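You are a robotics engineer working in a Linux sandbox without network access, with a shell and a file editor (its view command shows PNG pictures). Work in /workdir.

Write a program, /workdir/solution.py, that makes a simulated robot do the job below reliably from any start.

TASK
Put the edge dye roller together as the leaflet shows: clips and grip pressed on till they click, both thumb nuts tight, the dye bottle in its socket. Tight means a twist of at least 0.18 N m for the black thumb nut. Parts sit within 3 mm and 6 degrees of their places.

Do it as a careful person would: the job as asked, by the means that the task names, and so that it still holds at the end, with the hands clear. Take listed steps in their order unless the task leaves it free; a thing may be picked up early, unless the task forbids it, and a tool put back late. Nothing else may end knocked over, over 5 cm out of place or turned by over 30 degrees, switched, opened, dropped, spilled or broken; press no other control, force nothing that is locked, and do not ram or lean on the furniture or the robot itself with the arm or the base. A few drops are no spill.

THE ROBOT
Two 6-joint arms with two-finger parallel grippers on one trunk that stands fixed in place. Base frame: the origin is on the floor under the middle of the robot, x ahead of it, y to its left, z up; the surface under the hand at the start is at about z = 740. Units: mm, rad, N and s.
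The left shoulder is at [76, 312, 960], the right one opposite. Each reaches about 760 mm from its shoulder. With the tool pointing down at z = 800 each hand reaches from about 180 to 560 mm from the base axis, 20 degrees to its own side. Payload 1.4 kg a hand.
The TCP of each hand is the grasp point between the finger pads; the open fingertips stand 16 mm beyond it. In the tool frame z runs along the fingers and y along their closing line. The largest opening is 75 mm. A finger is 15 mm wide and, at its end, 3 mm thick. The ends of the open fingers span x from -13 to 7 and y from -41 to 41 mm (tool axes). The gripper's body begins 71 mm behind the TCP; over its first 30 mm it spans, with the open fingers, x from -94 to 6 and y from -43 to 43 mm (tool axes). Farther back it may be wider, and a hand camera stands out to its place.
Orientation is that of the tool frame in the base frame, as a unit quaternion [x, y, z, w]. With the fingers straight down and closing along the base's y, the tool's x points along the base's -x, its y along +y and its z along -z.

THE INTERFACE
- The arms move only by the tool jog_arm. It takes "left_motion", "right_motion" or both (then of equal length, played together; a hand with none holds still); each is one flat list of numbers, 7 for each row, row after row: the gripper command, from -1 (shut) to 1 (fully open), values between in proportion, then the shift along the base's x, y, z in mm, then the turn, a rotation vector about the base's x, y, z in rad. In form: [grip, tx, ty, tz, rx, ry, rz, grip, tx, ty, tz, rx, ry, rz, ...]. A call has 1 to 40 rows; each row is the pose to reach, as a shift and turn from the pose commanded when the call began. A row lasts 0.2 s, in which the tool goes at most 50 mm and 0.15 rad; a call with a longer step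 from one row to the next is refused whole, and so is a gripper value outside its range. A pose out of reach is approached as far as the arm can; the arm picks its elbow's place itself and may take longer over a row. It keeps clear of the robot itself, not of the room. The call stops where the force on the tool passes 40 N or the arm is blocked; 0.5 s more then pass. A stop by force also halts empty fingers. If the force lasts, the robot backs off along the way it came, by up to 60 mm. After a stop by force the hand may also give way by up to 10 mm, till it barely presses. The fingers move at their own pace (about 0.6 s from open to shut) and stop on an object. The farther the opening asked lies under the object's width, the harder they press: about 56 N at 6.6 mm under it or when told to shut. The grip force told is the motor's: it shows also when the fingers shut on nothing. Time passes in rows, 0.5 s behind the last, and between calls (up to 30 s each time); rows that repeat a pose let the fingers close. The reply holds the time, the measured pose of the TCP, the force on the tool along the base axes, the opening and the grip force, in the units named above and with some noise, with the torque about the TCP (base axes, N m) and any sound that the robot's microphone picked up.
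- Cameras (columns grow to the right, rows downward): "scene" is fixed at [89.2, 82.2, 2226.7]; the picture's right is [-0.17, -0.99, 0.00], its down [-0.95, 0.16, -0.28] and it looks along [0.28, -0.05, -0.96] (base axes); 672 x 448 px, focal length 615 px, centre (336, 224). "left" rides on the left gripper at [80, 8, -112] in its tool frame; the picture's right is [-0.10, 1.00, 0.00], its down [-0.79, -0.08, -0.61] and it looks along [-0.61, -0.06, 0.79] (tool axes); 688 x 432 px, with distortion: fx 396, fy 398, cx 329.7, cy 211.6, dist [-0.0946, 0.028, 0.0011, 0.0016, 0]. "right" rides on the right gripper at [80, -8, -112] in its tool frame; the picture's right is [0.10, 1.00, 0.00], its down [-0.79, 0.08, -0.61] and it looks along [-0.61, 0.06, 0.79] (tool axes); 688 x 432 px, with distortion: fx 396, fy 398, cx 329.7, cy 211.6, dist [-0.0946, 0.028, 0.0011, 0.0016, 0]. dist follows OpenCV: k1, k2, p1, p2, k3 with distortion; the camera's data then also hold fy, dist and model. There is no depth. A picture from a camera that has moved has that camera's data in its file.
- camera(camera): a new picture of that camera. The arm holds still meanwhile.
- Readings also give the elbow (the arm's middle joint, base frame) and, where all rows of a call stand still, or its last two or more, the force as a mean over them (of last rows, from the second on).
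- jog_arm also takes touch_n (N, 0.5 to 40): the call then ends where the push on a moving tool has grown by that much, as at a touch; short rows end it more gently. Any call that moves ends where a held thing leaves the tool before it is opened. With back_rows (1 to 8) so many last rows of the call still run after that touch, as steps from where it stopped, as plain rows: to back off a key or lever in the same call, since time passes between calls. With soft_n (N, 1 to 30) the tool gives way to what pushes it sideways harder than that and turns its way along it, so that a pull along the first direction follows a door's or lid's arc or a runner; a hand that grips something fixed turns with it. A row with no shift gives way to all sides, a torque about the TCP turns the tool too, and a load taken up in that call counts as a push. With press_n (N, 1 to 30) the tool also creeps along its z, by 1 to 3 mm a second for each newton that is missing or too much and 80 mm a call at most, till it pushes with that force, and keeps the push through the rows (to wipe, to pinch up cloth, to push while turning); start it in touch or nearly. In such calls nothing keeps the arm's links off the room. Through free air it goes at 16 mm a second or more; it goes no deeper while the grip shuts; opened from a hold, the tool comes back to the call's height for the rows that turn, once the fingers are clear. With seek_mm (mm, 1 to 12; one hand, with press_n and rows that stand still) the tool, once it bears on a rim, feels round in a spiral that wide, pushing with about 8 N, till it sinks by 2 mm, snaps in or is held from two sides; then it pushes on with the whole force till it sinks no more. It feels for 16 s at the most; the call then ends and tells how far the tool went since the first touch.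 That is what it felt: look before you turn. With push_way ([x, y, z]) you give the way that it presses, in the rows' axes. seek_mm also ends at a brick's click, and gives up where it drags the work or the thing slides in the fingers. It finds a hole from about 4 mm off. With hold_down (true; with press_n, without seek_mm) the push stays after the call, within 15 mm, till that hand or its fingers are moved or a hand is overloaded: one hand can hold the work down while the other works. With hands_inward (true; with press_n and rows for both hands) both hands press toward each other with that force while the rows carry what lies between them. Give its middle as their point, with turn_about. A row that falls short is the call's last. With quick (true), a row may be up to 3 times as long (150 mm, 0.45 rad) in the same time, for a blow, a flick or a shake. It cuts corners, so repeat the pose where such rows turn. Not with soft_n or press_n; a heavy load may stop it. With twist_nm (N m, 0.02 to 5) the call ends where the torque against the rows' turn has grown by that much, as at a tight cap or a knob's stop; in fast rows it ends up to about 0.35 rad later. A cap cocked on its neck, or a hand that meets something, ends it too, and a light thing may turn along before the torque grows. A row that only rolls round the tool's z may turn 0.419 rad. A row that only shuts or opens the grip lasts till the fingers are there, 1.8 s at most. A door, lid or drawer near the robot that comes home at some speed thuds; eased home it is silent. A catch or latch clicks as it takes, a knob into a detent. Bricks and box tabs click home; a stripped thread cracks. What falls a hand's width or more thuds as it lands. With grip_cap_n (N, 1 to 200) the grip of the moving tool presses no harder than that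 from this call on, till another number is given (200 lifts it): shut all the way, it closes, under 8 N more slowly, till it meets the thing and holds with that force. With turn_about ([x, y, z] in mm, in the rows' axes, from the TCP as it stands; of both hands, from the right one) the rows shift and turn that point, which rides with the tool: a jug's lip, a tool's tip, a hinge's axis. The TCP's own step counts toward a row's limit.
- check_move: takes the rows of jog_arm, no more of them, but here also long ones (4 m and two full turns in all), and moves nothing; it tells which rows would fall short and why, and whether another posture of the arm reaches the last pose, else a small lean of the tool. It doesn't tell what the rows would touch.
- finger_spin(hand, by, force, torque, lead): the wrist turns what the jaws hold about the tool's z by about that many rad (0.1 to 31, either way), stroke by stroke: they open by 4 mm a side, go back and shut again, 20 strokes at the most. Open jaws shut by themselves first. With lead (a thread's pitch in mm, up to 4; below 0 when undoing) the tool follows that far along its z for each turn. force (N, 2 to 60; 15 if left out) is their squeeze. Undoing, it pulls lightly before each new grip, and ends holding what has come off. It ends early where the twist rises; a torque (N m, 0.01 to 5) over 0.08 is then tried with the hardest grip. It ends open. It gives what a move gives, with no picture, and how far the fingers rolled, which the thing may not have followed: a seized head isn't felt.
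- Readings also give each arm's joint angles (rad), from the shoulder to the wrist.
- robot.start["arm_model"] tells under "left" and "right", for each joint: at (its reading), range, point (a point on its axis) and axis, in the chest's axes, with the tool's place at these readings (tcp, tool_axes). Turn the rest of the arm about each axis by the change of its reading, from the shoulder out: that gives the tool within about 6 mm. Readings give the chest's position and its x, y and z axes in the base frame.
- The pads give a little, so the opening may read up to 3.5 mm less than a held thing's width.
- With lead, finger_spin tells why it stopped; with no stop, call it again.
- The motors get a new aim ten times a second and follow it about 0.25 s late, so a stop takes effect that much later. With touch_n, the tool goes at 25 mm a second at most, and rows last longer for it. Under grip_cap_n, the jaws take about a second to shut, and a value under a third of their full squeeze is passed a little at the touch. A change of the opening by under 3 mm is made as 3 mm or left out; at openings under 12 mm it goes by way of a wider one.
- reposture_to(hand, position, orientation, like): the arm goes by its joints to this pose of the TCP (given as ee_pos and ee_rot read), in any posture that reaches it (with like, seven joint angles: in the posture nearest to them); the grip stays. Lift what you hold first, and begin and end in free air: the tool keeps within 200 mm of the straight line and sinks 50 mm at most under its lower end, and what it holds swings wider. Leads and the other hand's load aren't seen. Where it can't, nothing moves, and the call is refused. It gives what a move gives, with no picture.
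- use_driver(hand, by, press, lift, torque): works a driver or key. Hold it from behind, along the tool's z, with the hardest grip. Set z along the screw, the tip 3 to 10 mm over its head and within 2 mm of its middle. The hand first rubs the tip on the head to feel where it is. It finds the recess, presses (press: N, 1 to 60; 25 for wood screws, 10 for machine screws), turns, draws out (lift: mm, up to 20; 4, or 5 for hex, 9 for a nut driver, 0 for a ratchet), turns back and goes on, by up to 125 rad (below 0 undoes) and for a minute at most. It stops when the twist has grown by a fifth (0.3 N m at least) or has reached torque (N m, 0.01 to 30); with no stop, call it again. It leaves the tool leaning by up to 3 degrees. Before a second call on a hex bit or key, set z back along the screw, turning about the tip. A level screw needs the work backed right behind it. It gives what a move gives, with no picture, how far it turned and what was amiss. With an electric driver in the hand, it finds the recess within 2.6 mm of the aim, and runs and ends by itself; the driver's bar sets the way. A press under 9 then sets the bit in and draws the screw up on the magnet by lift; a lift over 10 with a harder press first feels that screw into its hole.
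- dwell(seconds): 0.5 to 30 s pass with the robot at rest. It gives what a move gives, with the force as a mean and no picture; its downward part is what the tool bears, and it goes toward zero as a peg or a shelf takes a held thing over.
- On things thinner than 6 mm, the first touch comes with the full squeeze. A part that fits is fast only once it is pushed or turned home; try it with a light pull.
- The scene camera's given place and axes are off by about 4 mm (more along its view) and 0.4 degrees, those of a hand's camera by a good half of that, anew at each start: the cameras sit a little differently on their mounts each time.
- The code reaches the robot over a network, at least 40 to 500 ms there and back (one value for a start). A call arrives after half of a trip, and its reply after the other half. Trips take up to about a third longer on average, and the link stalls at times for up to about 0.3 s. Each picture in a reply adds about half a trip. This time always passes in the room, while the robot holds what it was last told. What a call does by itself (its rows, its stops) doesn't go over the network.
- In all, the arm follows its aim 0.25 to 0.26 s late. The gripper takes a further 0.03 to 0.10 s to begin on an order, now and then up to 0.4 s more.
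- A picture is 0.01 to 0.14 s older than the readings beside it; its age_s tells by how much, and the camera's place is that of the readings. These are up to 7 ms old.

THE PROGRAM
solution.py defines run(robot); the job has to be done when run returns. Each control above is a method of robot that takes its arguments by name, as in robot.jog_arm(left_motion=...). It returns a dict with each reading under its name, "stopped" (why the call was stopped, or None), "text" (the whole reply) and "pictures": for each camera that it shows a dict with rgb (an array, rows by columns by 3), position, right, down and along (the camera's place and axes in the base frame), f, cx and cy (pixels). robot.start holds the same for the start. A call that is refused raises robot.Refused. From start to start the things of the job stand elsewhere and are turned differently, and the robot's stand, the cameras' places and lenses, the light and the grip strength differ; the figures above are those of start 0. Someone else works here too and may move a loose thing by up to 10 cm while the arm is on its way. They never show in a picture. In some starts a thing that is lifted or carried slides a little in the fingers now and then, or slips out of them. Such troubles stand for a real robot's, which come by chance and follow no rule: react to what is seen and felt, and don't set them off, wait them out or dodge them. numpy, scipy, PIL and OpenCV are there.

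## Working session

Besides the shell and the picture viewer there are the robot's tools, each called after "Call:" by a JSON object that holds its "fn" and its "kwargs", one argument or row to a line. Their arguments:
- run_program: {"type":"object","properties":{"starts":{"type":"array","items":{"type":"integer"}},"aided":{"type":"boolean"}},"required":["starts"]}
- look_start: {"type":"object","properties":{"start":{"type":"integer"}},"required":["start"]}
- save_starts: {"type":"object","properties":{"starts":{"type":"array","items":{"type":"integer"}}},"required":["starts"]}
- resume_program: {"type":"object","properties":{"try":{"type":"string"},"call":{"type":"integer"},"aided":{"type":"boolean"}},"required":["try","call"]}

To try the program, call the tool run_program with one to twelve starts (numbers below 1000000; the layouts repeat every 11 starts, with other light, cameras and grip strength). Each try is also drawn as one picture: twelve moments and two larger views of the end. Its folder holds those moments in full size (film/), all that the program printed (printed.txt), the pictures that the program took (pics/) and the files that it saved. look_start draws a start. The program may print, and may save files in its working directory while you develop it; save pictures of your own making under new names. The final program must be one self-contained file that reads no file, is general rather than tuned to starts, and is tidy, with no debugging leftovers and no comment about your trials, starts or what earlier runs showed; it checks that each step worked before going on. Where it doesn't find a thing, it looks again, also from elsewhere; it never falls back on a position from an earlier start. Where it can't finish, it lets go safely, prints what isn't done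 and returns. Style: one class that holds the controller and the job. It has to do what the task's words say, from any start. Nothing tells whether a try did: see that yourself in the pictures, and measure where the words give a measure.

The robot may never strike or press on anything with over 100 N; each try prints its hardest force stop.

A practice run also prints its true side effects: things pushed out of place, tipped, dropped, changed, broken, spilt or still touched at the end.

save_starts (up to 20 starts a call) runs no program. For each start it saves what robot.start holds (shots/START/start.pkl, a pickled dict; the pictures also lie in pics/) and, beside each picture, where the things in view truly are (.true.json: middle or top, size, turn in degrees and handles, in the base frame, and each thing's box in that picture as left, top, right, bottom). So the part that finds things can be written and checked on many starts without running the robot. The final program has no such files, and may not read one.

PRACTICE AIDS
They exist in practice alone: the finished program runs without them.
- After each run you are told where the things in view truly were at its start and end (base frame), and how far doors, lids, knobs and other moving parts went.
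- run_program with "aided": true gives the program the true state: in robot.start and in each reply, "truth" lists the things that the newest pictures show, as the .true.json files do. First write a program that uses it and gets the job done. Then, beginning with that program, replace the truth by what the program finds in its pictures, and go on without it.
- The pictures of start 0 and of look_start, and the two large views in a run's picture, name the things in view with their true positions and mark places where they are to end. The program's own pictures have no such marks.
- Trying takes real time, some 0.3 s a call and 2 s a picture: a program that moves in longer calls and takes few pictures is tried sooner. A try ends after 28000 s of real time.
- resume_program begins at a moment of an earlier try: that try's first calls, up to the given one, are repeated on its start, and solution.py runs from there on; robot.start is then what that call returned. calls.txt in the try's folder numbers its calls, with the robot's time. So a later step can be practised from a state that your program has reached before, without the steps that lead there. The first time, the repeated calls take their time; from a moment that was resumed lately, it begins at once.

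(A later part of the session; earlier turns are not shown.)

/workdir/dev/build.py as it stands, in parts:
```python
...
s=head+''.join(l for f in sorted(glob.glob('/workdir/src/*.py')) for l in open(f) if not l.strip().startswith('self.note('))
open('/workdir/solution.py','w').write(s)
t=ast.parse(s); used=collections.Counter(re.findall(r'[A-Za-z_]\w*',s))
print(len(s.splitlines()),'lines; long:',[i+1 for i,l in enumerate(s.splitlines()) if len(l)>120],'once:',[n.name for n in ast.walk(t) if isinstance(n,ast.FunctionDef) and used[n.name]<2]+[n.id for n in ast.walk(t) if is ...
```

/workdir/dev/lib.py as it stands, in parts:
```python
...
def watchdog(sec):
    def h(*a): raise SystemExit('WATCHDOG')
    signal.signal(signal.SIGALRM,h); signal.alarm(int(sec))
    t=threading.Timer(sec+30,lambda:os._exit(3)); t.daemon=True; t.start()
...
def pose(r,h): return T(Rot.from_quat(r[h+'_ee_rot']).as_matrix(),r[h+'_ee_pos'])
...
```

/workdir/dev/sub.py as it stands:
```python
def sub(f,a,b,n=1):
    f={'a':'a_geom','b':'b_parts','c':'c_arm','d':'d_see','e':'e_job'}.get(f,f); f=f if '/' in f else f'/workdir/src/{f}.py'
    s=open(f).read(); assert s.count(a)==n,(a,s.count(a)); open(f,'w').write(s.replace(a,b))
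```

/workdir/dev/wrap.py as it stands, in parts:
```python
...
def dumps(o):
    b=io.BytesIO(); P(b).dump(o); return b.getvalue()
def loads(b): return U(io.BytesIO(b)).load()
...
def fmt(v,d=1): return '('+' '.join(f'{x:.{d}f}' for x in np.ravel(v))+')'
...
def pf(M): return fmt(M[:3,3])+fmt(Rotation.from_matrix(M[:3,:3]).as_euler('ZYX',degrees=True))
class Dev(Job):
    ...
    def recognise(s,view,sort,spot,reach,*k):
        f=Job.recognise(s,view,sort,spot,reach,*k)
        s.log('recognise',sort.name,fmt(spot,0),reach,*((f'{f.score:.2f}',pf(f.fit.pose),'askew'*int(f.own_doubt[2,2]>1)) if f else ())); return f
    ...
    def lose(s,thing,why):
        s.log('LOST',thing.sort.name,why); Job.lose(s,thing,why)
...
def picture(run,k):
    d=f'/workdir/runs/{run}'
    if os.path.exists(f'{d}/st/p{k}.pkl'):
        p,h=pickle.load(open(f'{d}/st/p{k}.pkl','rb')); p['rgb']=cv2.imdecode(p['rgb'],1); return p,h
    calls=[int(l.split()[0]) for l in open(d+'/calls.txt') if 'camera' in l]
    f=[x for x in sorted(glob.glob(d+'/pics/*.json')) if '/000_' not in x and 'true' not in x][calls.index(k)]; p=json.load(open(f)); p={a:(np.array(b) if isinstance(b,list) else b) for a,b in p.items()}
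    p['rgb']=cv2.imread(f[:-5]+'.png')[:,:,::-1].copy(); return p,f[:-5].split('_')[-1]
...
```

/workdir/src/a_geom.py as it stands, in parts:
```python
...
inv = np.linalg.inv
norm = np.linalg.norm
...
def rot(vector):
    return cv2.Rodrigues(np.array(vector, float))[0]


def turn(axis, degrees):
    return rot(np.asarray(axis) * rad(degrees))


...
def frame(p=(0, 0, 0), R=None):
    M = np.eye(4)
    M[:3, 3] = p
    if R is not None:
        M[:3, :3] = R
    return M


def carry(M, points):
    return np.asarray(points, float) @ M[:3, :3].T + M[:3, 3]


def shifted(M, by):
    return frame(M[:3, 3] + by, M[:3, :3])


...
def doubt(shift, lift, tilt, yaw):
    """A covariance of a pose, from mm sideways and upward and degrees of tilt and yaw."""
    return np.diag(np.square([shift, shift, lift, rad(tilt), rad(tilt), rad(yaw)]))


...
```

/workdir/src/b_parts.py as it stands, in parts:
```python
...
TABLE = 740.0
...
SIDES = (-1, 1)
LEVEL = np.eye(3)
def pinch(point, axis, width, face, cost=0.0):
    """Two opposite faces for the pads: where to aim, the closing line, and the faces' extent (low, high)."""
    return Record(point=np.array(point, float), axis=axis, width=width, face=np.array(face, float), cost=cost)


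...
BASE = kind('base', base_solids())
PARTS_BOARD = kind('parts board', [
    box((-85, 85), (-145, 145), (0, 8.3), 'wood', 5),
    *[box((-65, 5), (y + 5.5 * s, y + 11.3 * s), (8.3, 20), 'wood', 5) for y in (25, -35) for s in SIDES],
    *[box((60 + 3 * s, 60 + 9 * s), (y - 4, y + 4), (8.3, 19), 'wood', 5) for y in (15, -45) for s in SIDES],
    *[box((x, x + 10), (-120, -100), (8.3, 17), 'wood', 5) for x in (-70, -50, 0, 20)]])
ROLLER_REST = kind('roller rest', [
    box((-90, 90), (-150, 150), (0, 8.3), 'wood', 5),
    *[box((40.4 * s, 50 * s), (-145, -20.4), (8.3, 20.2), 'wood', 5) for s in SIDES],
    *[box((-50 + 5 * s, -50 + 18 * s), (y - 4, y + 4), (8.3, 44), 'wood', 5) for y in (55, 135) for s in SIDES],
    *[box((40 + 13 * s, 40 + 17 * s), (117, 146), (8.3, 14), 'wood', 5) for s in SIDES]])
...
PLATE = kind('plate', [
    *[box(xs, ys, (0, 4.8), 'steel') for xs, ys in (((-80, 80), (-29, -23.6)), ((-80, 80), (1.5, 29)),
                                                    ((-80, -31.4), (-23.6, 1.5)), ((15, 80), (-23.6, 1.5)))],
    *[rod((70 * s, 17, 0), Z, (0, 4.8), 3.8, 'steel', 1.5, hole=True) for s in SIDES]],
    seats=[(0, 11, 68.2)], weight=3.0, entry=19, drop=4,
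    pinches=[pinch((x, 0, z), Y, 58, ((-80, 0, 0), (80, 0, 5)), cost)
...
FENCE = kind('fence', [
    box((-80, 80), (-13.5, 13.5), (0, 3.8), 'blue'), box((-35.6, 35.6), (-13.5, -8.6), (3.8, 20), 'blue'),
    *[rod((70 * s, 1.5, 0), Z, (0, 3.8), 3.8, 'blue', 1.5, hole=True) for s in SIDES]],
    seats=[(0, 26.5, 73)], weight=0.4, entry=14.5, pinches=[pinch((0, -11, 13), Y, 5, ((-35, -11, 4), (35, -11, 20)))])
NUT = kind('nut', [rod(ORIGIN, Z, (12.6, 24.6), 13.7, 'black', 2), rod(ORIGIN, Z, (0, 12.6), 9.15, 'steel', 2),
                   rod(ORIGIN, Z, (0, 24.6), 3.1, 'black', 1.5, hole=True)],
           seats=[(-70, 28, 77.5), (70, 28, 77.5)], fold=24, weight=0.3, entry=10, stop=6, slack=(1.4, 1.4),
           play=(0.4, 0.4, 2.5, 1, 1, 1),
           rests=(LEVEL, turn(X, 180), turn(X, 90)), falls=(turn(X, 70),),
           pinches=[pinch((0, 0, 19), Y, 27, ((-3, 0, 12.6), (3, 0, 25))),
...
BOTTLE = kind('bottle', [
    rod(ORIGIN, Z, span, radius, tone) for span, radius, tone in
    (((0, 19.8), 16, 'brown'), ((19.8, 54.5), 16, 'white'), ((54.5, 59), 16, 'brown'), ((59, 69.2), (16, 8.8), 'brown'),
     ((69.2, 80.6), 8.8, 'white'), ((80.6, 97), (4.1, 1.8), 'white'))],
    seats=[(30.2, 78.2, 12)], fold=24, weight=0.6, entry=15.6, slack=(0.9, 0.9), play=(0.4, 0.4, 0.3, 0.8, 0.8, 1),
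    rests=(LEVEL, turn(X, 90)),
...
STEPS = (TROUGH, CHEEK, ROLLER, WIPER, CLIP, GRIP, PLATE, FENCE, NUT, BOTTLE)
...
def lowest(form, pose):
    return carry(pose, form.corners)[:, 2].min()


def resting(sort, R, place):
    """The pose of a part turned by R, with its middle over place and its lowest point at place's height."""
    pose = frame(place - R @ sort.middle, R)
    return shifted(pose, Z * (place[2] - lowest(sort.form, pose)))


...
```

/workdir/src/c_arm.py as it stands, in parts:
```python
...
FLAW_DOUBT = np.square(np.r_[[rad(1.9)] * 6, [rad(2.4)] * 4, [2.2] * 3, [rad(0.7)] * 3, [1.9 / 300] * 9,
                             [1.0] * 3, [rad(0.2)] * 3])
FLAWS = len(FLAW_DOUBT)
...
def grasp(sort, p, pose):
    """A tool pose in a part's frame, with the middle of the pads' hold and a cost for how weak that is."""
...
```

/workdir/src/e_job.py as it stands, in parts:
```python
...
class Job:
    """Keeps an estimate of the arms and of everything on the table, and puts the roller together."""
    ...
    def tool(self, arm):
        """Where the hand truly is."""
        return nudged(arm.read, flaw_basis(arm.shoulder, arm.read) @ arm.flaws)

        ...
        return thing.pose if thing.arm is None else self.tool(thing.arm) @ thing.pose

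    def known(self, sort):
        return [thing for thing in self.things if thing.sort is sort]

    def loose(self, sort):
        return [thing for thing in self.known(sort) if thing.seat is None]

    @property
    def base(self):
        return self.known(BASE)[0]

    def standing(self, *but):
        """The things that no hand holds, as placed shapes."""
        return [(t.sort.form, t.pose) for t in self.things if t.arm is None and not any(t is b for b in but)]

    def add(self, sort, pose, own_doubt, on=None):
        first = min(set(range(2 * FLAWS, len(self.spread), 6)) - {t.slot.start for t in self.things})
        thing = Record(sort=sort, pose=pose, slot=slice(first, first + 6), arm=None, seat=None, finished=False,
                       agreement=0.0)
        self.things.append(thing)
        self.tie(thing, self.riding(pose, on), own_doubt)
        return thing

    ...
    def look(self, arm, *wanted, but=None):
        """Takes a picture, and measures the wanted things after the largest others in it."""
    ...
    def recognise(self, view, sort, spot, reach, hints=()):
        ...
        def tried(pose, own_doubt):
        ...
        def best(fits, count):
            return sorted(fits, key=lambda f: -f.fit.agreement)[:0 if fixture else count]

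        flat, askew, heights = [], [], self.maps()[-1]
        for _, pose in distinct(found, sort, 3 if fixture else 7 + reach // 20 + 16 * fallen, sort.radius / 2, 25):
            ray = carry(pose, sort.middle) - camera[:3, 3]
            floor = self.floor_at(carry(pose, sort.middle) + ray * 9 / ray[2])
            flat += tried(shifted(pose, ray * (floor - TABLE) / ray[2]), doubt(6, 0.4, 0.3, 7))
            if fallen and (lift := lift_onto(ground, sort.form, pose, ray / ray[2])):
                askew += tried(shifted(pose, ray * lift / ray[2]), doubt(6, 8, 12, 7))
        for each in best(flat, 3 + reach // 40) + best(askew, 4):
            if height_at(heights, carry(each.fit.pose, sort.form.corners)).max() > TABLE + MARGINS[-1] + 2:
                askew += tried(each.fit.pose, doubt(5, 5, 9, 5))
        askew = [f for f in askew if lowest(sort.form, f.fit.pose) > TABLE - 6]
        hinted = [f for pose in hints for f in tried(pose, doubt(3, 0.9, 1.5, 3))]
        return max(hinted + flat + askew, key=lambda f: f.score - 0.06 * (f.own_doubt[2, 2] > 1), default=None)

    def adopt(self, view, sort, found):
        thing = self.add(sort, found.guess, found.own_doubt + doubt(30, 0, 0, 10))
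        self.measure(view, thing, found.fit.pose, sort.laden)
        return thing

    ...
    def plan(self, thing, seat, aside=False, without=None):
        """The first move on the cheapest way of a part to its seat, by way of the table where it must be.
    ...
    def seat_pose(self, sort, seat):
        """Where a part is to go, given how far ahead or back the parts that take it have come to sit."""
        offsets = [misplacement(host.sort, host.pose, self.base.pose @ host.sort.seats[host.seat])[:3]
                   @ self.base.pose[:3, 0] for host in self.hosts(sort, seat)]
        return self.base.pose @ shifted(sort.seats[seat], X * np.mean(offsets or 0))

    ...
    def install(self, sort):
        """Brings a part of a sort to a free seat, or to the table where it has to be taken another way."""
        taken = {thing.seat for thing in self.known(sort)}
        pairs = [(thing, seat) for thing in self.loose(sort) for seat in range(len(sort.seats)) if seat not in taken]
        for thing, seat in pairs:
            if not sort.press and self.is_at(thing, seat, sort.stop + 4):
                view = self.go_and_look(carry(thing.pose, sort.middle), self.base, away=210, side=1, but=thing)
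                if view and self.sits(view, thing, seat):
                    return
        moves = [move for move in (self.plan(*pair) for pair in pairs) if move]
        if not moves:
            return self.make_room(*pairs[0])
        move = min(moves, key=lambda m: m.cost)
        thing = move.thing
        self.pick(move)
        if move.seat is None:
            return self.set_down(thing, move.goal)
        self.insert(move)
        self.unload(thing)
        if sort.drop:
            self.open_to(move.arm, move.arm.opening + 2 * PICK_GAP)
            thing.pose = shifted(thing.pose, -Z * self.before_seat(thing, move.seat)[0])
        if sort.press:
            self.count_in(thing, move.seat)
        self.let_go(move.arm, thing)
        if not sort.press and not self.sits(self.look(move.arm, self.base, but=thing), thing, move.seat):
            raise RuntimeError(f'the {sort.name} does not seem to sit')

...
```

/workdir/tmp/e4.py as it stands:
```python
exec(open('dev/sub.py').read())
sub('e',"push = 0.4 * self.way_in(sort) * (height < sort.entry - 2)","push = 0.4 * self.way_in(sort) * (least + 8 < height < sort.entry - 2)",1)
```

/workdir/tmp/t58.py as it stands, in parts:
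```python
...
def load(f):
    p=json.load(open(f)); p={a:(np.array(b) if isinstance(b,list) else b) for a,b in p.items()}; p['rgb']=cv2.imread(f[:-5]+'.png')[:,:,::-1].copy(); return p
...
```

View /workdir/tmp/b.png

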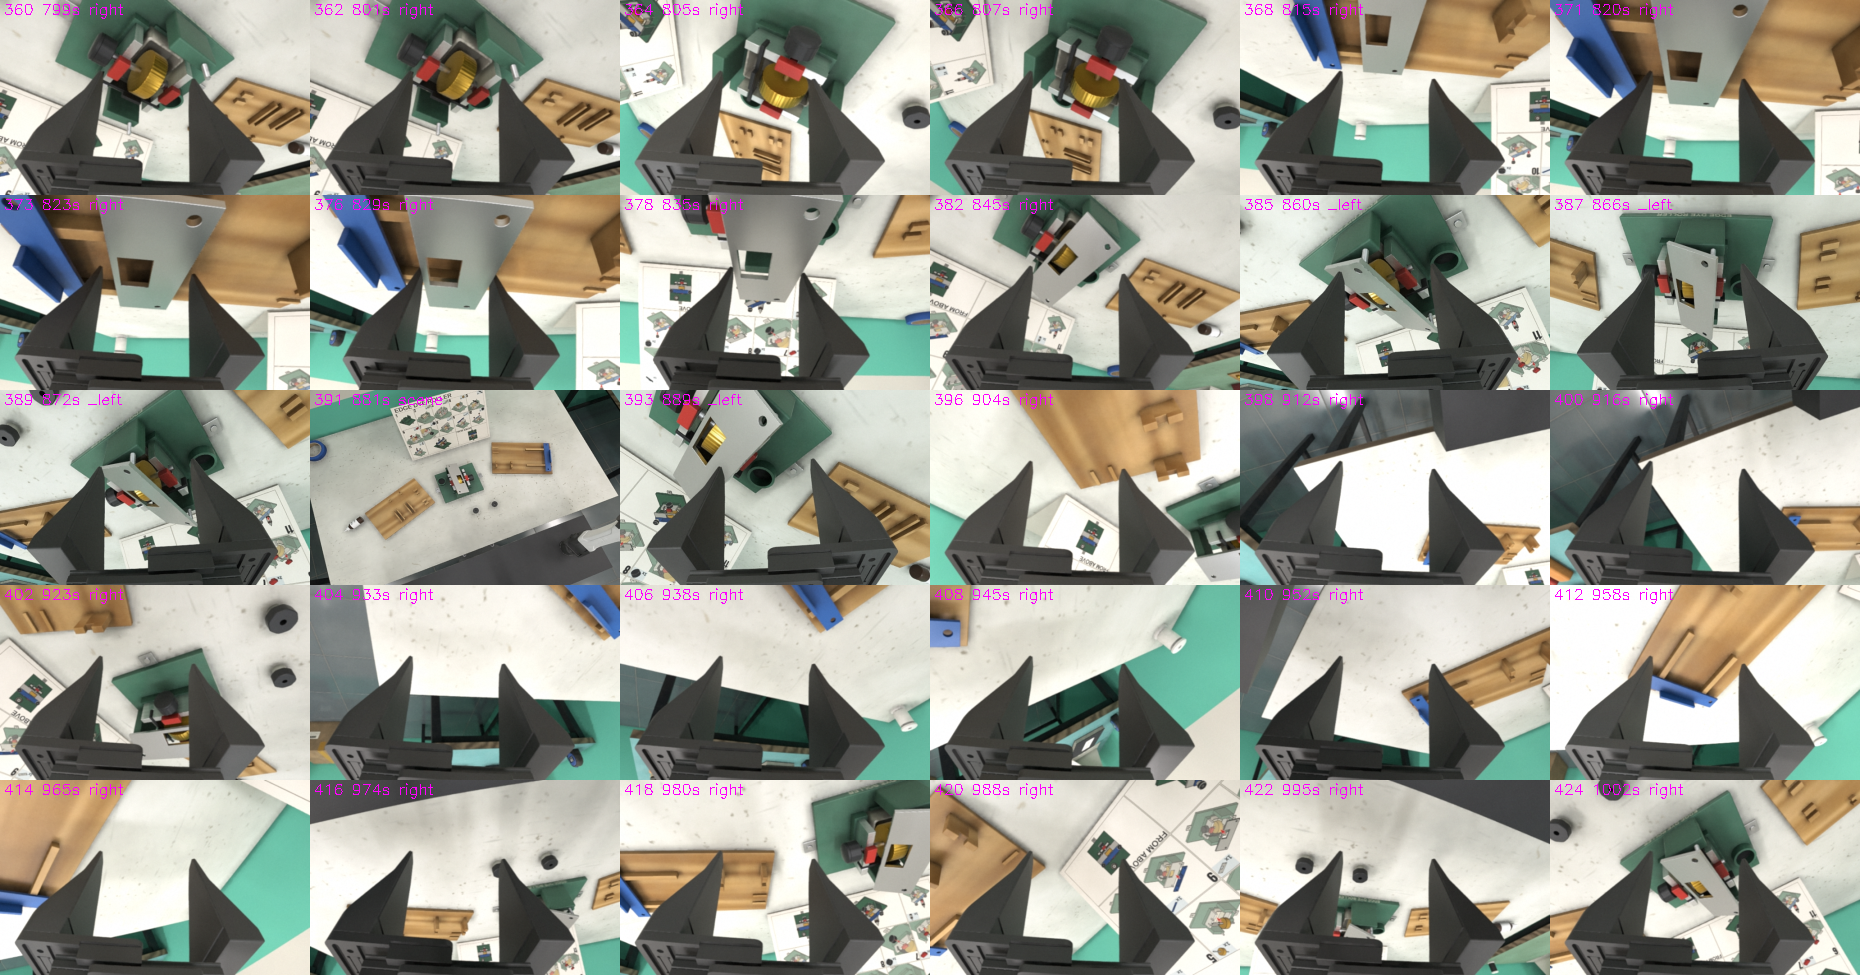

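```bash
cd /workdir && cat src/b_parts.py; cat src/d_see.py
```

```text
# ---------------------------------------------------------------- the kit
# Each part is described as it sits in the finished roller, in the base's axes.

TABLE = 740.0
ORIGIN = np.zeros(3)
SIDES = (-1, 1)
LEVEL = np.eye(3)


def pinch(point, axis, width, face, cost=0.0):
    """Two opposite faces for the pads: where to aim, the closing line, and the faces' extent (low, high)."""
    return Record(point=np.array(point, float), axis=axis, width=width, face=np.array(face, float), cost=cost)


def kind(name, parts, seats=(), pinches=(), rests=(LEVEL,), falls=(), stands=(), fold=1, axis=Z, weight=0.0, way=-Z,
         entry=0.0, stop=0.0, drop=0.0, slack=(1.2, 1.2), play=(0.7, 0.7, 0.3, 0.4, 0.4, 0.6), press=(), host=None):
    """A sort of thing.

    rests: ways it may lie or be set down; falls: ways it comes to lie only by a fall; stands: only by a hand;
    fold: the order of its symmetry about axis.
    It goes in along way. It meets a rim at entry before its seat, unless it is within slack (along x, and across), and
    slides in till stop before it, the last drop of that by itself. play: how loosely it sits, in mm and degrees;
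    press: the forces to try till it snaps; host: the sort that takes it."""
    form = shape(*parts)
    return Record(name=name, form=form, laden=form, middle=form.middle, radius=form.radius, weight=weight,
                  seats=[frame(p) for p in seats], pinches=pinches, rests=rests, falls=falls, stands=stands, axis=axis,
                  round=fold > 2, spins=np.array([frame(R=turn(axis, 360 * k / fold)) for k in range(fold)]),
                  way=way, entry=entry, stop=stop, drop=drop, slack=np.array(slack), press=press, host=host,
                  play=np.diag(np.r_[play[:3], rad(play[3:])] ** 2), riders=(), grasps=None)


def base_solids():
    solids = [box((-79.6, 79.6), (-99.8, 99.8), (0, 11.3), 'green', 4),
              rod((30.2, 78.2, 0), Z, (11.3, 27.6), 20.4, 'green'),
              rod((30.2, 78.2, 0), Z, (11.3, 27.6), 16.5, 'green', hole=True)]
    for s in SIDES:
        y, wall = 36.5 * s, (11.3, 25.3)
        solids += [box((62.7 * s, 77.7 * s), (-13.6, 39.7), (11.3, 67.4), 'green'),
                   rod((70 * s, 28, 0), Z, (67.4, 87.1), 2.6, 'steel', 2),
                   box((49.2 * s, 52.9 * s), (-19.7, 19.7), (11.3, 16.8), 'green'),
                   box((-12, 12), (99.8 * s, 122.2 * s), (0, 2.9), 'steel')]
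        for t in SIDES:
            solids += [box((-49.7, 49.7), (y + 5.5 * t, y + 9.4 * t), wall, 'green'),
                       box((45.7 * t, 49.7 * t), (y - 5.5, y + 5.5), wall, 'green')]
    return solids


BASE = kind('base', base_solids())
PARTS_BOARD = kind('parts board', [
    box((-85, 85), (-145, 145), (0, 8.3), 'wood', 5),
    *[box((-65, 5), (y + 5.5 * s, y + 11.3 * s), (8.3, 20), 'wood', 5) for y in (25, -35) for s in SIDES],
    *[box((60 + 3 * s, 60 + 9 * s), (y - 4, y + 4), (8.3, 19), 'wood', 5) for y in (15, -45) for s in SIDES],
    *[box((x, x + 10), (-120, -100), (8.3, 17), 'wood', 5) for x in (-70, -50, 0, 20)]])
ROLLER_REST = kind('roller rest', [
    box((-90, 90), (-150, 150), (0, 8.3), 'wood', 5),
    *[box((40.4 * s, 50 * s), (-145, -20.4), (8.3, 20.2), 'wood', 5) for s in SIDES],
    *[box((-50 + 5 * s, -50 + 18 * s), (y - 4, y + 4), (8.3, 44), 'wood', 5) for y in (55, 135) for s in SIDES],
    *[box((40 + 13 * s, 40 + 17 * s), (117, 146), (8.3, 14), 'wood', 5) for s in SIDES]])
TROUGH = kind('trough', [
    rounded_rim(47.8, 25.8, 27.6, 4.3, 'cream'), box((-46, 46), (-24, 24), (0, 2), 'cream', edges=False),
    *[box((-44, 44), (24 * s, 25.8 * s), (0, 27.6), 'cream', edges=False) for s in SIDES],
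    *[box((46 * s, 47.8 * s), (-22, 22), (0, 27.6), 'cream', edges=False) for s in SIDES]],
    seats=[(0, 0, 12)], fold=2, weight=0.4, entry=14, slack=(1.3, 1.3), play=(0.8, 0.8, 0.3, 0.4, 0.4, 0.9),
    pinches=[pinch((0, 0, 23), Y, 52, ((-48, 0, 0), (48, 0, 28))),
             *[pinch((47 * s, 0, 21), X, 2, ((47 * s, -24, 2), (47 * s, 24, 28)), 3) for s in SIDES],
             pinch((0, 25, 21), Y, 2, ((-46, 25, 2), (46, 25, 28)), 3)])
CHEEK = kind('cheek', [
    box(xs, (-5, 5), (0, top), 'steel', 2) for xs, top in
    (((-45, -12.9), 46), ((-12.9, -3.3), 32), ((-3.3, 22.7), 46), ((22.7, 29), 30), ((29, 45), 46))],
    seats=[(0, -36.5, 12), (0, 36.5, 12)], weight=1.1, entry=14, slack=(0.9, 0.8), play=(0.5, 0.4, 0.3, 2, 0.4, 0.4),
    rests=(LEVEL, turn(X, 90), turn(X, -90)), stands=(turn(Y, 90), turn(Y, -90)),
    falls=tuple(turn(X, tilt * s) for tilt in (30, 60, 120) for s in SIDES),
    pinches=[pinch((4, 0, 39), Y, 10, ((-3, 0, 0), (22, 0, 46))),
             *[pinch((9, 3 * s, 23), Z, 46, ((-3, -5, 23), (22, 5, 23)), 1) for s in SIDES]])
ROLLER = kind('roller', [
    rod(ORIGIN, Y, (-9.8, 9.8), 27.9, 'brass'), rod(ORIGIN, Y, (-63.4, 46.2), 4, 'steel', 2),
    *[rod((0, 28 * s, 0), Y, (-2.3, 2.3), 6.4, 'steel', 2) for s in SIDES]],
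    seats=[(-8, 0, 48)], fold=24, axis=Y, weight=4.0, entry=16.5, slack=(1.0, 1.3), play=(0.7, 1.2, 0.3, 0.4, 0.4, 0.7),
    host=CHEEK, falls=(turn(X, 24), turn(X, -33)), pinches=[pinch((0, 0, 16), Y, 20, ((-14, 0, 5), (14, 0, 26)))])
WIPER = kind('wiper', [box((-2.3, 2.3), (-45.8, 45.8), (0.5, 15.2), 'black', 2),
                       box((-1.4, 1.4), (-13.7, 13.7), (15.2, 23.7), 'black', 2)],
             seats=[(25.9, 0, 42)], fold=2, weight=0.1, entry=16, slack=(0.8, 9), play=(0.6, 1.8, 0.3, 0.4, 2, 0.6),
             host=CHEEK,
             pinches=[pinch((0, 0, 19), X, 5, ((0, -13, 0), (0, 13, 24))),
                      pinch((0, 0, 20), Y, 27, ((-2.5, 0, 15), (2.5, 0, 24)), 0.5)])
CLIP = kind('clip', [box((-13.8, 13.8), (-6.8, 6.8), (6, 14), 'red', 1.5),
                     box((-3.7, 3.7), (-3.9, 3.9), (0, 6), 'red', 1.5)],
            seats=[(-8, -36.5, 53), (-8, 36.5, 53)], fold=2, weight=0.05, entry=5, stop=1.2, slack=(1.1, 9),
            play=(0.8, 1.5, 0.6, 2, 1, 2), press=(22, 26, 28, 28, 32), host=CHEEK,
            rests=(LEVEL, turn(X, 180), turn(X, 90)), falls=(turn(Y, 90), turn(Y, 28)),
            pinches=[*[pinch((x, 0, 10 + x / 5), Y, 14, ((-14, 0, 6), (14, 0, 14)), x / 8) for x in (0, 7)],
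                     *[pinch((0, 0, z), X, 28, ((0, -7, 6), (0, 7, 14)), cost) for z, cost in ((10, 0.3), (7, 0.9))]])
GRIP = kind('grip', [rod(ORIGIN, Y, (-9.6, 9.6), 15.7, 'black', 2),
                     rod(ORIGIN, Y, (-4, 9.6), 4.2, 'black', 1.5, hole=True)],
            seats=[(-8, -60, 48)], fold=24, axis=Y, weight=0.2, way=Y, entry=14, play=(1, 2.5, 0.6, 0.8, 0.4, 0.8),
            press=(16, 20, 24, 28), host=ROLLER,
            rests=(LEVEL, turn(X, 90), turn(X, -90)),
            pinches=[pinch(ORIGIN, X, 32, ((0, -10, -2), (0, 10, 2)))])
PLATE = kind('plate', [
    *[box(xs, ys, (0, 4.8), 'steel') for xs, ys in (((-80, 80), (-29, -23.6)), ((-80, 80), (1.5, 29)),
                                                    ((-80, -31.4), (-23.6, 1.5)), ((15, 80), (-23.6, 1.5)))],
    *[rod((70 * s, 17, 0), Z, (0, 4.8), 3.8, 'steel', 1.5, hole=True) for s in SIDES]],
    seats=[(0, 11, 68.2)], weight=3.0, entry=19, drop=4,
    pinches=[pinch((x, 0, z), Y, 58, ((-80, 0, 0), (80, 0, 5)), cost)
             for x, z, cost in ((0, 1, 0), (12, 1, 0), (6, 2.5, 3), (6, 4, 4), (6, 5.5, 5))])
FENCE = kind('fence', [
    box((-80, 80), (-13.5, 13.5), (0, 3.8), 'blue'), box((-35.6, 35.6), (-13.5, -8.6), (3.8, 20), 'blue'),
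    *[rod((70 * s, 1.5, 0), Z, (0, 3.8), 3.8, 'blue', 1.5, hole=True) for s in SIDES]],
    seats=[(0, 26.5, 73)], weight=0.4, entry=14.5, pinches=[pinch((0, -11, 13), Y, 5, ((-35, -11, 4), (35, -11, 20)))])
NUT = kind('nut', [rod(ORIGIN, Z, (12.6, 24.6), 13.7, 'black', 2), rod(ORIGIN, Z, (0, 12.6), 9.15, 'steel', 2),
                   rod(ORIGIN, Z, (0, 24.6), 3.1, 'black', 1.5, hole=True)],
           seats=[(-70, 28, 77.5), (70, 28, 77.5)], fold=24, weight=0.3, entry=10, stop=6, slack=(1.4, 1.4),
           play=(0.4, 0.4, 2.5, 1, 1, 1),
           rests=(LEVEL, turn(X, 180), turn(X, 90)), falls=(turn(X, 70),),
           pinches=[pinch((0, 0, 19), Y, 27, ((-3, 0, 12.6), (3, 0, 25))),
                    pinch((0, 0, 6), Y, 18, ((-2, 0, 0), (2, 0, 12.6)), 1)])
BOTTLE = kind('bottle', [
    rod(ORIGIN, Z, span, radius, tone) for span, radius, tone in
    (((0, 19.8), 16, 'brown'), ((19.8, 54.5), 16, 'white'), ((54.5, 59), 16, 'brown'), ((59, 69.2), (16, 8.8), 'brown'),
     ((69.2, 80.6), 8.8, 'white'), ((80.6, 97), (4.1, 1.8), 'white'))],
    seats=[(30.2, 78.2, 12)], fold=24, weight=0.6, entry=15.6, slack=(0.9, 0.9), play=(0.4, 0.4, 0.3, 0.8, 0.8, 1),
    rests=(LEVEL, turn(X, 90)),
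    pinches=[pinch((0, 0, z), Y, 32, ((-2, 0, 2), (2, 0, 59))) for z in (50, 36)])

STEPS = (TROUGH, CHEEK, ROLLER, WIPER, CLIP, GRIP, PLATE, FENCE, NUT, BOTTLE)
FIXTURES = (BASE, PARTS_BOARD, ROLLER_REST)
LOOSE = (BOTTLE, TROUGH, NUT, CLIP)


def stow(board, *riders):
    """Tells which parts lie ready on a board, and where."""
    forms = [(board.form, ORIGIN)] + [(sort.form, np.array(place, float)) for sort, place in riders]
    board.riders = riders
    board.laden = Record(solids=[set_off(solid, place) for form, place in forms for solid in form.solids],
                         rows=np.concatenate([form.rows + np.outer((1, 0, 0, 0), place) for form, place in forms]),
                         tones=np.concatenate([form.tones for form, _ in forms]),
                         middle=board.middle, radius=board.radius)


stow(PARTS_BOARD, (CHEEK, (-30, 25, 9)), (CHEEK, (-30, -35, 9)), (WIPER, (60, -15, 9)))
stow(ROLLER_REST, (ROLLER, (-50, 95, 41)), (GRIP, (40, 131, 25)), (PLATE, (0, -51, 21)), (FENCE, (0, -125, 21)))


def lowest(form, pose):
    return carry(pose, form.corners)[:, 2].min()


def resting(sort, R, place):
    """The pose of a part turned by R, with its middle over place and its lowest point at place's height."""
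    pose = frame(place - R @ sort.middle, R)
    return shifted(pose, Z * (place[2] - lowest(sort.form, pose)))


def nearest_spin(sort, pose, other):
    """Of the poses that look the same as this one, the one that is turned most like the other."""
    same = pose @ sort.spins
    return same[np.argmax((same[:, :3, :3] * other[:3, :3]).sum(axis=(1, 2)))]


def misplacement(sort, pose, due):
    """The twist from where a part should be to where it is, leaving out turns that don't show."""
    if sort.round:
        pose = frame(pose[:3, 3], swing(due[:3, :3] @ sort.axis, pose[:3, :3] @ sort.axis) @ due[:3, :3])
    return gap(nearest_spin(sort, pose, due), due)


def stances(sort, step, fallen=True):
    """The distinct orientations in which a part can lie on a level surface, step degrees apart."""
    if not sort.seats:
        return [turn(Z, yaw) for yaw in np.arange(-48, 49, step)]
    found = []
    for R in sort.rests + (sort.falls if fallen else sort.stands):
        period = 360 / len(sort.spins) if abs((R @ sort.axis)[2]) > 0.99 else 360
        found += [turn(Z, yaw) @ R for yaw in np.arange(0, period - 1e-6, step)]
    return found


# ---------------------------------------------------------------- finding and measuring shapes

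WORK_AREA = np.array([(220.0, -700.0), (800.0, 700.0)])


def on_level(picture, camera, pixels, height):
    rays = sight(picture, camera, pixels)
    return camera[:3, 3] + rays * ((height - camera[2, 3]) / np.minimum(rays[:, 2], -0.02))[:, None]


def white_balance(picture, camera):
    """Gains that give the table top its usual colour."""
    spots = lattice((*WORK_AREA[0], TABLE), (*WORK_AREA[1], TABLE), 8)
    pixels, depth = project(picture, camera, spots)
    u, v = pixels[in_frame(picture, pixels, depth)].astype(int).T
    colours = picture['rgb'][v, u].astype(float)
    low, high = np.percentile(colours.min(axis=1), (72, 92))
    table = colours[(colours.min(axis=1) >= low) & (colours.min(axis=1) <= high)]
    return (TONES['table'] / table.mean(axis=0)).astype(np.float32)


def likeness(colours, tones):
    """How well colours pass for tones in some light, shade or gloss, from 0 to 1."""
    tones = np.asarray(tones, np.float32)
    size, pallor = norm(tones, axis=-1), tones.min(axis=-1) / tones.max(axis=-1)
    gloss = colours.min(axis=-1) - pallor * colours.max(axis=-1)
    colours = colours - np.clip(gloss, 0, 30)[..., None]
    along = (colours * tones).sum(-1) / size
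    near = np.clip(along, np.minimum(0.25 + 0.25 * pallor, 0.45) * size, 1.25 * size + 45)
    off = (colours * colours).sum(-1) - 2 * near * along + near * near
    return np.exp(-0.5 * off / (9 + 0.09 * near) ** 2)


def colours_inside(picture, line, moved=0.0):
    inner = line.pixels + (moved - 2.2) * line.normal
    return cv2.remap(picture['levels'], inner[None].astype(np.float32), None, cv2.INTER_LINEAR)[0]


def agreement(picture, line, where, strength, moved):
    """How well a picture bears out an outline, in edges and in colour, from 0 to 1."""
    fit = support(where, strength, moved, 1.0)[0]
    known = np.nan_to_num(norm(line.due, axis=1)) > 45
    fit[known] *= 0.3 + 0.7 * likeness(colours_inside(picture, line, moved[:, None])[known], line.tones[known])
    weight = np.where(line.rim, 1.0, 0.35)
    return fit @ weight / (weight.sum() + 5)


def align(picture, camera, form, expected, spread, others, rng, seed=None):
    """Lays a shape on its edges, coarse to fine, given its expected pose and that pose's covariance.

    seed: a pose that is about right in the picture. Gives the pose, the information gained and the agreement;
    None if the shape is out of sight."""
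    root = np.linalg.cholesky(spread)
    pose, left_open = expected, spread
    if seed is not None:
        sight_line = carry(seed, form.middle) - camera[:3, 3]
        sideways = np.cross(np.eye(3), unit(sight_line)) @ lever(seed[:3, :3] @ form.middle)[:3]
        pose, left_open = seed, inv(inv(spread) + sideways.T @ sideways / (1 + form.radius / 40) ** 2)
    line = outline(picture, camera, form, pose, others + [(form, pose)])
    if len(line.points) < 12:
        return None
    J = np.c_[line.gain, np.cross(line.points - pose[:3, 3], line.gain)]
    span = np.clip(3 * np.percentile(np.sqrt((J @ left_open * J).sum(1)), 75), 4, 60)
    for _ in range(7):
        scale = min(1.0, 16 / span)
        shown = rescaled(picture, scale) if scale < 1 else picture
        line = outline(shown, camera, form, pose, others + [(form, pose)])
        if len(line.points) < 12:
            return None
        J = np.c_[line.gain, np.cross(line.points - pose[:3, 3], line.gain)]
        where, strength = edge_marks(shown, line, round(span * scale))
        change, information = best_shift(J, where, strength, root, gap(expected, pose), span * scale, rng)
        pose, moved = nudged(pose, change), J @ change
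        if span <= 5 and np.percentile(np.abs(moved), 90) < 1.2:
            break
        span = max(4, span / 3, min(span / 1.5, np.percentile(np.abs(moved), 90) / scale))
    return Record(pose=pose, information=information, agreement=agreement(shown, line, where, strength, moved))


def rescaled(picture, scale):
    levels = cv2.resize(picture['levels'], None, fx=scale, fy=scale,
                        interpolation=cv2.INTER_AREA if scale < 1 else cv2.INTER_CUBIC)
    return dict(picture, rgb=levels, levels=levels, f=picture['f'] * scale, fy=picture.get('fy', picture['f']) * scale,
                cx=(picture['cx'] + 0.5) * scale - 0.5, cy=(picture['cy'] + 0.5) * scale - 0.5)


def covered(picture, camera, items, grow):
    """A mask of the pixels that placed shapes cover."""
    mask = np.zeros(picture['rgb'].shape[:2], np.uint8)
    for form, pose in items:
        for solid in form.solids:
            pixels, depth = project(picture, camera, carry(pose, solid.corners))
            if (depth > 5).sum() >= 3:
                cv2.fillConvexPoly(mask, cv2.convexHull(pixels[depth > 5].round().astype(np.int32)), 1)
    return cv2.dilate(mask, np.ones((2 * grow + 1,) * 2, np.uint8)) > 0


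def bearing(line):
    """The direction across an outline at each of its points, in twelfths of a turn."""
    return np.arctan2(*line.normal.T[::-1]) * 6 / np.pi


def traced(picture, camera, items, grow):
    """Masks of the pixels on the edges of placed shapes, one for each of six directions."""
    masks = np.zeros((6, *picture['rgb'].shape[:2]), np.uint8)
    for item in items:
        line = outline(picture, camera, *item, items)
        for pixel, direction in zip(line.pixels.round().astype(int).tolist(), np.floor(bearing(line)).astype(int)):
            for k in (direction, direction + 1):
                cv2.circle(masks[k % 6], pixel, grow, 1, -1)
    return masks > 0


def overlap(form, pose, items):
    """The share of a placed shape's edges that would lie deep inside other ones."""
    inside = np.zeros(len(form.rows), bool)
    for other, place in items:
        points = carry(inv(place) @ pose, form.rows[:, 0])
        if (norm(points - other.middle, axis=1) < other.radius).any():
            inside |= np.any([depth_in(solid, points) > 2 for solid in other.solids], axis=0)
    return inside.mean()


def lift_onto(items, form, pose, way):
    """How far a placed shape has to go along a way to lie on top of other ones; 0 if that won't do."""
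    return next((lift for lift in range(0, 70, 5) if overlap(form, shifted(pose, way * lift), items) < 0.03), 0)


def credit(picture, camera, item, others, explained):
    """Less than 1 where a placed shape would be largely hidden, borrow explained edges or lack its shine."""
    line, whole = outline(picture, camera, *item, others + [item]), outline(picture, camera, *item, [item], -1000)
    if len(line.pixels) < 12:
        return 0.0
    u, v = line.pixels.round().astype(int).T
    own = (~explained[bearing(line).round().astype(int) % 6, v, u]).sum() / (len(whole.pixels) + 1)
    shine = likeness(colours_inside(picture, line)[line.skyward], TONES['ceiling'])
    return min(1.0, 0.4 + own) * min(1.0, 0.4 + (shine.sum() + 20) / (len(shine) + 20))


def edge_responses(picture, hidden, pad):
    """A function that gives, for a direction (0 to 11) and the tone on the inner side, where edges of that sort lie."""
    levels = cv2.GaussianBlur(picture['levels'], (0, 0), 0.7)
    gx, gy = (cv2.Sobel(levels, cv2.CV_32F, *order) / 8 for order in ((1, 0), (0, 1)))
    xx, xy, yy = (gx * gx).sum(2), (gx * gy).sum(2), (gy * gy).sum(2)
    floor = (1.5 + 0.02 * levels.mean(axis=2)) ** 2

    @cache
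    def alike(tone):
        return likeness(levels, tone)

    def widened(edge):
        return cv2.GaussianBlur(cv2.dilate(edge, np.ones((3, 3), np.uint8)), (0, 0), 0.8)

    @cache
    def response(direction, tone, stands_out):
        c, s = np.cos(direction * np.pi / 6), np.sin(direction * np.pi / 6)
        edge = (np.float32(c * c - s * s) * (xx - yy) + np.float32(4 * c * s) * xy) / (xx + yy + floor)
        inner, outer = (np.roll(alike(tone), (round(k * s), round(k * c)), (0, 1)) if tone else 1 for k in (2, -2))
        if stands_out:
            edge = widened((0.25 + 0.75 * np.maximum(edge, 0)) * (0.05 + 0.95 * inner) * (1 - 0.85 * outer))
        else:
            edge = widened(np.maximum(edge, 0) * (0.05 + 0.95 * inner)) * (1 - widened(np.maximum(-edge, 0)))
        return np.pad(np.where(hidden[direction % 6], np.float32(0.12), edge), pad, constant_values=0.12)

    return response


def scan(picture, camera, sort, turns, low, high, hiding, ground):
    """Slides a part's outlines over the stretch of table from low to high; gives (score, pose), best first.

    turns: the orientations to try; hiding, ground: placed shapes that are not the part, or that it may lie on."""
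    centre = np.r_[(low + high) / 2, TABLE]
    away = norm(centre - camera[:3, 3])
    scale = float(np.clip((14 + sort.radius / 5) * away / (sort.radius * picture['f']), 0.15, 2.2))
    small, pad = rescaled(picture, scale), 200
    response = edge_responses(small, covered(small, camera, hiding, 2) | traced(small, camera, ground, 1), pad)
    size = np.array(small['rgb'].shape[1::-1])
    tiles = np.ceil((high - low) / (0.3 * away)).astype(int)
    half = np.r_[(high - low) / tiles / 2, 0]
    found = []
    for index in np.ndindex(*tiles):
        place = np.r_[low, TABLE] + half * (2 * np.r_[index, 0] + 1)
        aloft = place + Z * sort.middle[2]
        window, depth = project(small, camera, aloft + half * [(a, b, 0) for a in SIDES for b in SIDES])
        (u0, v0), (u1, v1) = (np.clip(w, 0, size).astype(int) for w in (window.min(axis=0), window.max(axis=0) + 1))
        if depth.min() < 60 or u1 - u0 < 3 or v1 - v0 < 3:
            continue
        for R in turns:
            pose = resting(sort, R, place)
            middle = carry(pose, sort.middle)
            line = outline(small, camera, sort.laden, pose, [(sort.laden, pose)], border=-pad)
            offsets = np.clip(np.round(line.pixels - project(small, camera, middle)[0]), -pad, pad).astype(int) + pad
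            directions = bearing(line).round().astype(int) % 12
            known = np.nan_to_num(norm(line.due, axis=1)) > 45
            total, weights = np.zeros((v1 - v0, u1 - u0), np.float32), 1e-6
            for k in np.linspace(0, len(offsets) - 1, min(len(offsets), 40 + int(sort.radius / 2))).astype(int):
                tone = tuple(line.tones[k]) if line.tones[k, 0] >= 0 else TONES['ceiling'] * int(line.skyward[k])
                edges = response(directions[k] % (12 if tone else 6), tone, known[k])
                weight = 1.0 if line.rim[k] else 0.4
                total += np.float32(weight) * edges[v0 + offsets[k, 1]:, u0 + offsets[k, 0]:][:v1 - v0, :u1 - u0]
                weights += weight
            for _ in range(2):
                v, u = np.unravel_index(total.argmax(), total.shape)
                spot = on_level(small, camera, (u0 + u, v0 + v), middle[2])[0]
                found.append((total[v, u] / weights, shifted(pose, spot - middle)))
                cv2.circle(total, (int(u), int(v)), 10, 0, -1)
    return sorted(found, key=lambda f: -f[0])


def distinct(found, sort, count, apart, turned=np.inf):
    """The first few of scored poses that differ in place, or in the way their axes lie, from those before."""
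    kept = []
    for score, pose in found:
        if len(kept) < count and all(
                norm(carry(pose, sort.middle) - carry(other, sort.middle)) > apart
                or norm(rotvec(nearest_spin(sort, pose, other)[:3, :3] @ other[:3, :3].T)) > rad(turned)
                for _, other in kept):
            kept.append((score, pose))
    return kept


def fitted_mount(picture, mount, opening, rng):
    """A hand camera's true pose on its tool, from where the open fingers show."""
    items = [(FINGERS[side], frame((0, side * opening / 2, 0))) for side in SIDES]
    fitted = mount
    for span in (24, 8, 5):
        lines = [outline(picture, fitted, *item, items) for item in items]
        J = np.concatenate([-np.c_[e.gain, np.cross(e.points - fitted[:3, 3], e.gain)][e.rim] for e in lines])
        where, strength = (np.concatenate([marks[e.rim] for marks, e in zip(both, lines)])
                           for both in zip(*[edge_marks(picture, e, span) for e in lines]))
        root = np.sqrt(doubt(3, 3, 0.3, 0.3))
        fitted = nudged(fitted, best_shift(J, where, strength, root, gap(mount, fitted), span, rng)[0])
    return fitted
```

Call:
{"fn": "save_starts", "kwargs": {
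  "starts": [200]
}}

```text
shots/200: start.pkl, pics/000_scene.true.json, pics/000_right.true.json, pics/000_left.true.json
```

```bash
cd /workdir && cat > dev/state200.py <<'E'
def furnish(j):
    base=j.add(BASE,frame((533,0,TABLE)),doubt(1,0.5,0.3,0.5))
    j.add(PARTS_BOARD,frame((510,308,TABLE),turn(Z,19)),doubt(2,0.5,0.3,1))
    j.add(ROLLER_REST,frame((548,-344,TABLE),turn(Z,-22)),doubt(2,0.5,0.3,1))
    for sort in STEPS[:6]:
        for k,seat in enumerate(sort.seats):
            t=j.add(sort,base.pose@seat,sort.play,base); t.seat=k; t.finished=True
    rest=j.known(ROLLER_REST)[0]
    j.add(FENCE,rest.pose@frame((0,-125,21)),doubt(1,.4,.6,.8),rest)
    for p in ((362,-116),(364,-20)): j.add(NUT,resting(NUT,LEVEL,np.r_[p,TABLE]),doubt(2,.4,.5,1))
    j.add(BOTTLE,resting(BOTTLE,turn(Z,109)@turn(X,90),np.r_[503,533,TABLE]),doubt(3,.4,.5,5))
    arm=j.arms[1]
    t=j.add(PLATE,base.pose@shifted(PLATE.seats[0],25*Z),doubt(1,1,1,1))
    t.origin=rest.pose@frame((0,-51,21)); t.pose=inv(j.tool(arm))@t.pose; t.arm=arm; arm.load=t
    try: j.lose(t,'has slipped out')
    except RuntimeError: pass
    j.setbacks=1
E
cat > tmp/t71.py <<'E'
exec(open('/workdir/dev/wrap.py').read()); exec(open('/workdir/dev/state200.py').read())
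lib.watchdog(200)
start=pickle.load(open('/workdir/shots/200/start.pkl','rb'))
class R:
    Refused=KeyError
    def camera(s,camera): return dict(pictures={camera:s.p})
for k in map(int,sys.argv[1:]):
    r=R(); r.start=start; j=Job(r); j.note=lambda *a:None; furnish(j)
    r.p,h=picture('026_start200',k); arm=j.arms[h=='right']; arm.opening=75
    for _ in range(2): view=j.look(arm,j.base)
    t0=time.time(); hints=j.hints['plate']
    f=j.recognise(view,PLATE,carry(hints[0],PLATE.middle),50,hints)
    print(k,h,'base',round(j.base.agreement,2),f and (round(f.score,2),round(f.fit.agreement,2),fmt(carry(f.fit.pose,PLATE.middle)),pf(f.fit.pose)),round(time.time()-t0,1))
    if f and f.score>.5:
        t=j.adopt(view,PLATE,f); m=j.plan(t,0)
        print('   ',round(t.agreement,2),pf(t.pose),m and (m.arm.name,m.seat,round(float(m.cost),1),m.grasp.pinch.point,fmt((t.pose@m.grasp.pose)[:3,2],2)))
E
sed -n 378,384p runs/026_start200/calls.txt
```

```text
378 835.2 s camera
379 838.3 s jog_arm
380 841.7 s jog_arm
381 844.4 s jog_arm
382 844.9 s camera
383 853.6 s jog_arm
384 859.8 s jog_arm
```

```bash
cd /workdir && timeout 220 python3 tmp/t71.py 382 385 387 389 393 424
```

```text
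382 right base 0.07 (np.float64(0.79), np.float64(0.79), '(551.1 -9.0 834.7)', '(551.2 -8.2 832.4)(-0.4 -3.0 20.5)') 2.5
    0.79 (551.2 -8.2 832.4)(-0.4 -3.0 20.5) ('right', 0, 5.9, array([0., 0., 1.]), '(0.54 0.30 -0.78)')
385 left base 0.51 (np.float64(0.34), np.float64(0.54), '(480.9 -14.0 754.2)', '(480.9 -14.0 751.8)(90.1 -0.0 -0.2)') 2.7
387 left base 0.53 (np.float64(0.38), np.float64(0.41), '(535.1 9.1 812.0)', '(535.2 9.0 809.6)(0.9 -2.2 -0.3)') 2.9
389 left base 0.51 (np.float64(0.29), np.float64(0.47), '(480.9 -14.3 753.9)', '(480.9 -14.3 751.5)(89.6 0.0 0.2)') 2.8
393 left base 0.52 (np.float64(0.38), np.float64(0.43), '(535.5 7.9 810.8)', '(535.6 7.9 808.4)(1.0 -1.2 -1.2)') 2.5
424 right base 0.47 (np.float64(0.26), np.float64(0.43), '(477.8 18.9 753.8)', '(477.8 18.9 751.4)(90.0 -0.1 0.0)') 3.0
```

```bash
cd /workdir && cat > tmp/p72.py <<'E'
exec(open('dev/sub.py').read())
sub('b','''def nearest_spin(sort, pose, other):''','''def on_rim(sort, seat):
    """Poses of a part that has fallen short of its seat: flat on the rim, or with one side on it."""
    place = np.r_[carry(seat, sort.middle)[:2], lowest(sort.form, seat)]
    spans = np.ptp(sort.form.corners, axis=0)
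    tilts = [rot(axis * side * min(sort.entry / span, 0.6)) for axis, span in zip((Y, X), spans) for side in SIDES]
    return [shifted(seat, sort.entry * Z)] + [resting(sort, seat[:3, :3] @ tilt, place) for tilt in tilts]


def nearest_spin(sort, pose, other):''',1)
sub('e','''        for each in best(flat, 3 + reach // 40) + best(askew, 4):
''','''        for seat in self.free_seats(sort) if fallen else ():
            for pose in on_rim(sort, self.seat_pose(sort, seat)):
                if norm(carry(pose, sort.middle)[:2] - spot[:2]) < reach:
                    askew += tried(pose, doubt(5, 4, 8, 4))
        for each in best(flat, 3 + reach // 40) + best(askew, 4):
''',1)
sub('e','''    @property
    def base(self):''','''    def free_seats(self, sort):
        return [seat for seat in range(len(sort.seats)) if all(thing.seat != seat for thing in self.known(sort))]

    @property
    def base(self):''',1)
sub('e','''        taken = {thing.seat for thing in self.known(sort)}
        pairs = [(thing, seat) for thing in self.loose(sort) for seat in range(len(sort.seats)) if seat not in taken]
''','''        pairs = list(product(self.loose(sort), self.free_seats(sort)))
''',1)
E
python3 tmp/p72.py && python3 - <<'E'
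s=open('/workdir/tmp/t71.py').read()
s=s.replace("    for _ in range(2): view=j.look(arm,j.base)\n","""    keep=dumps({a:b for a,b in j.__dict__.items() if a not in('robot','note','rng')}); best=(-1,None)
    for tr in range(6):
        j.__dict__.update(loads(keep)); arm=j.arms[h=='right']
        if tr: arm.flaws=arm.flaws+j.rng.normal(size=FLAWS)*np.sqrt(FLAW_DOUBT)*.8
        for _ in range(2): view=j.look(arm,j.base)
        if j.base.agreement>.42: break
""")
open('/workdir/tmp/t71.py','w').write(s)
E
timeout 220 python3 tmp/t71.py 382 385 387 389 393 424
```

```text
382 right base 0.36 (np.float64(0.8), np.float64(0.8), '(540.0 5.5 821.1)', '(539.9 6.5 818.9)(1.1 0.1 25.0)') 2.8
    0.79 (539.8 6.5 818.8)(1.1 0.1 25.0) ('right', 0, 10.0, array([12.,  0.,  1.]), '(0.49 0.38 -0.79)')
385 left base 0.51 (np.float64(0.79), np.float64(0.79), '(532.8 6.5 821.5)', '(532.8 7.5 819.4)(0.2 -0.2 25.5)') 3.0
    0.79 (532.8 7.5 819.4)(0.2 -0.2 25.5) None
387 left base 0.53 (np.float64(0.8), np.float64(0.8), '(533.5 5.9 821.2)', '(533.5 7.0 819.0)(0.0 0.0 25.5)') 3.1
    0.8 (533.5 7.0 819.0)(0.0 0.0 25.5) None
389 left base 0.51 (np.float64(0.79), np.float64(0.79), '(532.8 7.1 821.7)', '(532.8 8.1 819.5)(-0.1 0.1 25.4)') 3.1
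    0.79 (532.8 8.1 819.5)(-0.1 0.1 25.4) ('right', 0, 24.9, array([6. , 0. , 5.5]), '(0.61 0.34 -0.72)')
393 left base 0.52 (np.float64(0.72), np.float64(0.8), '(533.7 6.3 821.3)', '(533.7 7.3 819.1)(-0.0 -0.1 25.4)') 2.6
    0.8 (533.7 7.3 819.1)(-0.0 -0.1 25.4) None
424 right base 0.47 (np.float64(0.76), np.float64(0.76), '(532.9 6.0 822.1)', '(532.9 7.0 820.0)(0.1 0.5 25.8)') 3.0
    0.76 (532.8 7.1 820.1)(0.1 0.5 25.8) ('right', 0, 19.3, array([6., 0., 4.]), '(0.49 0.38 -0.78)')
```

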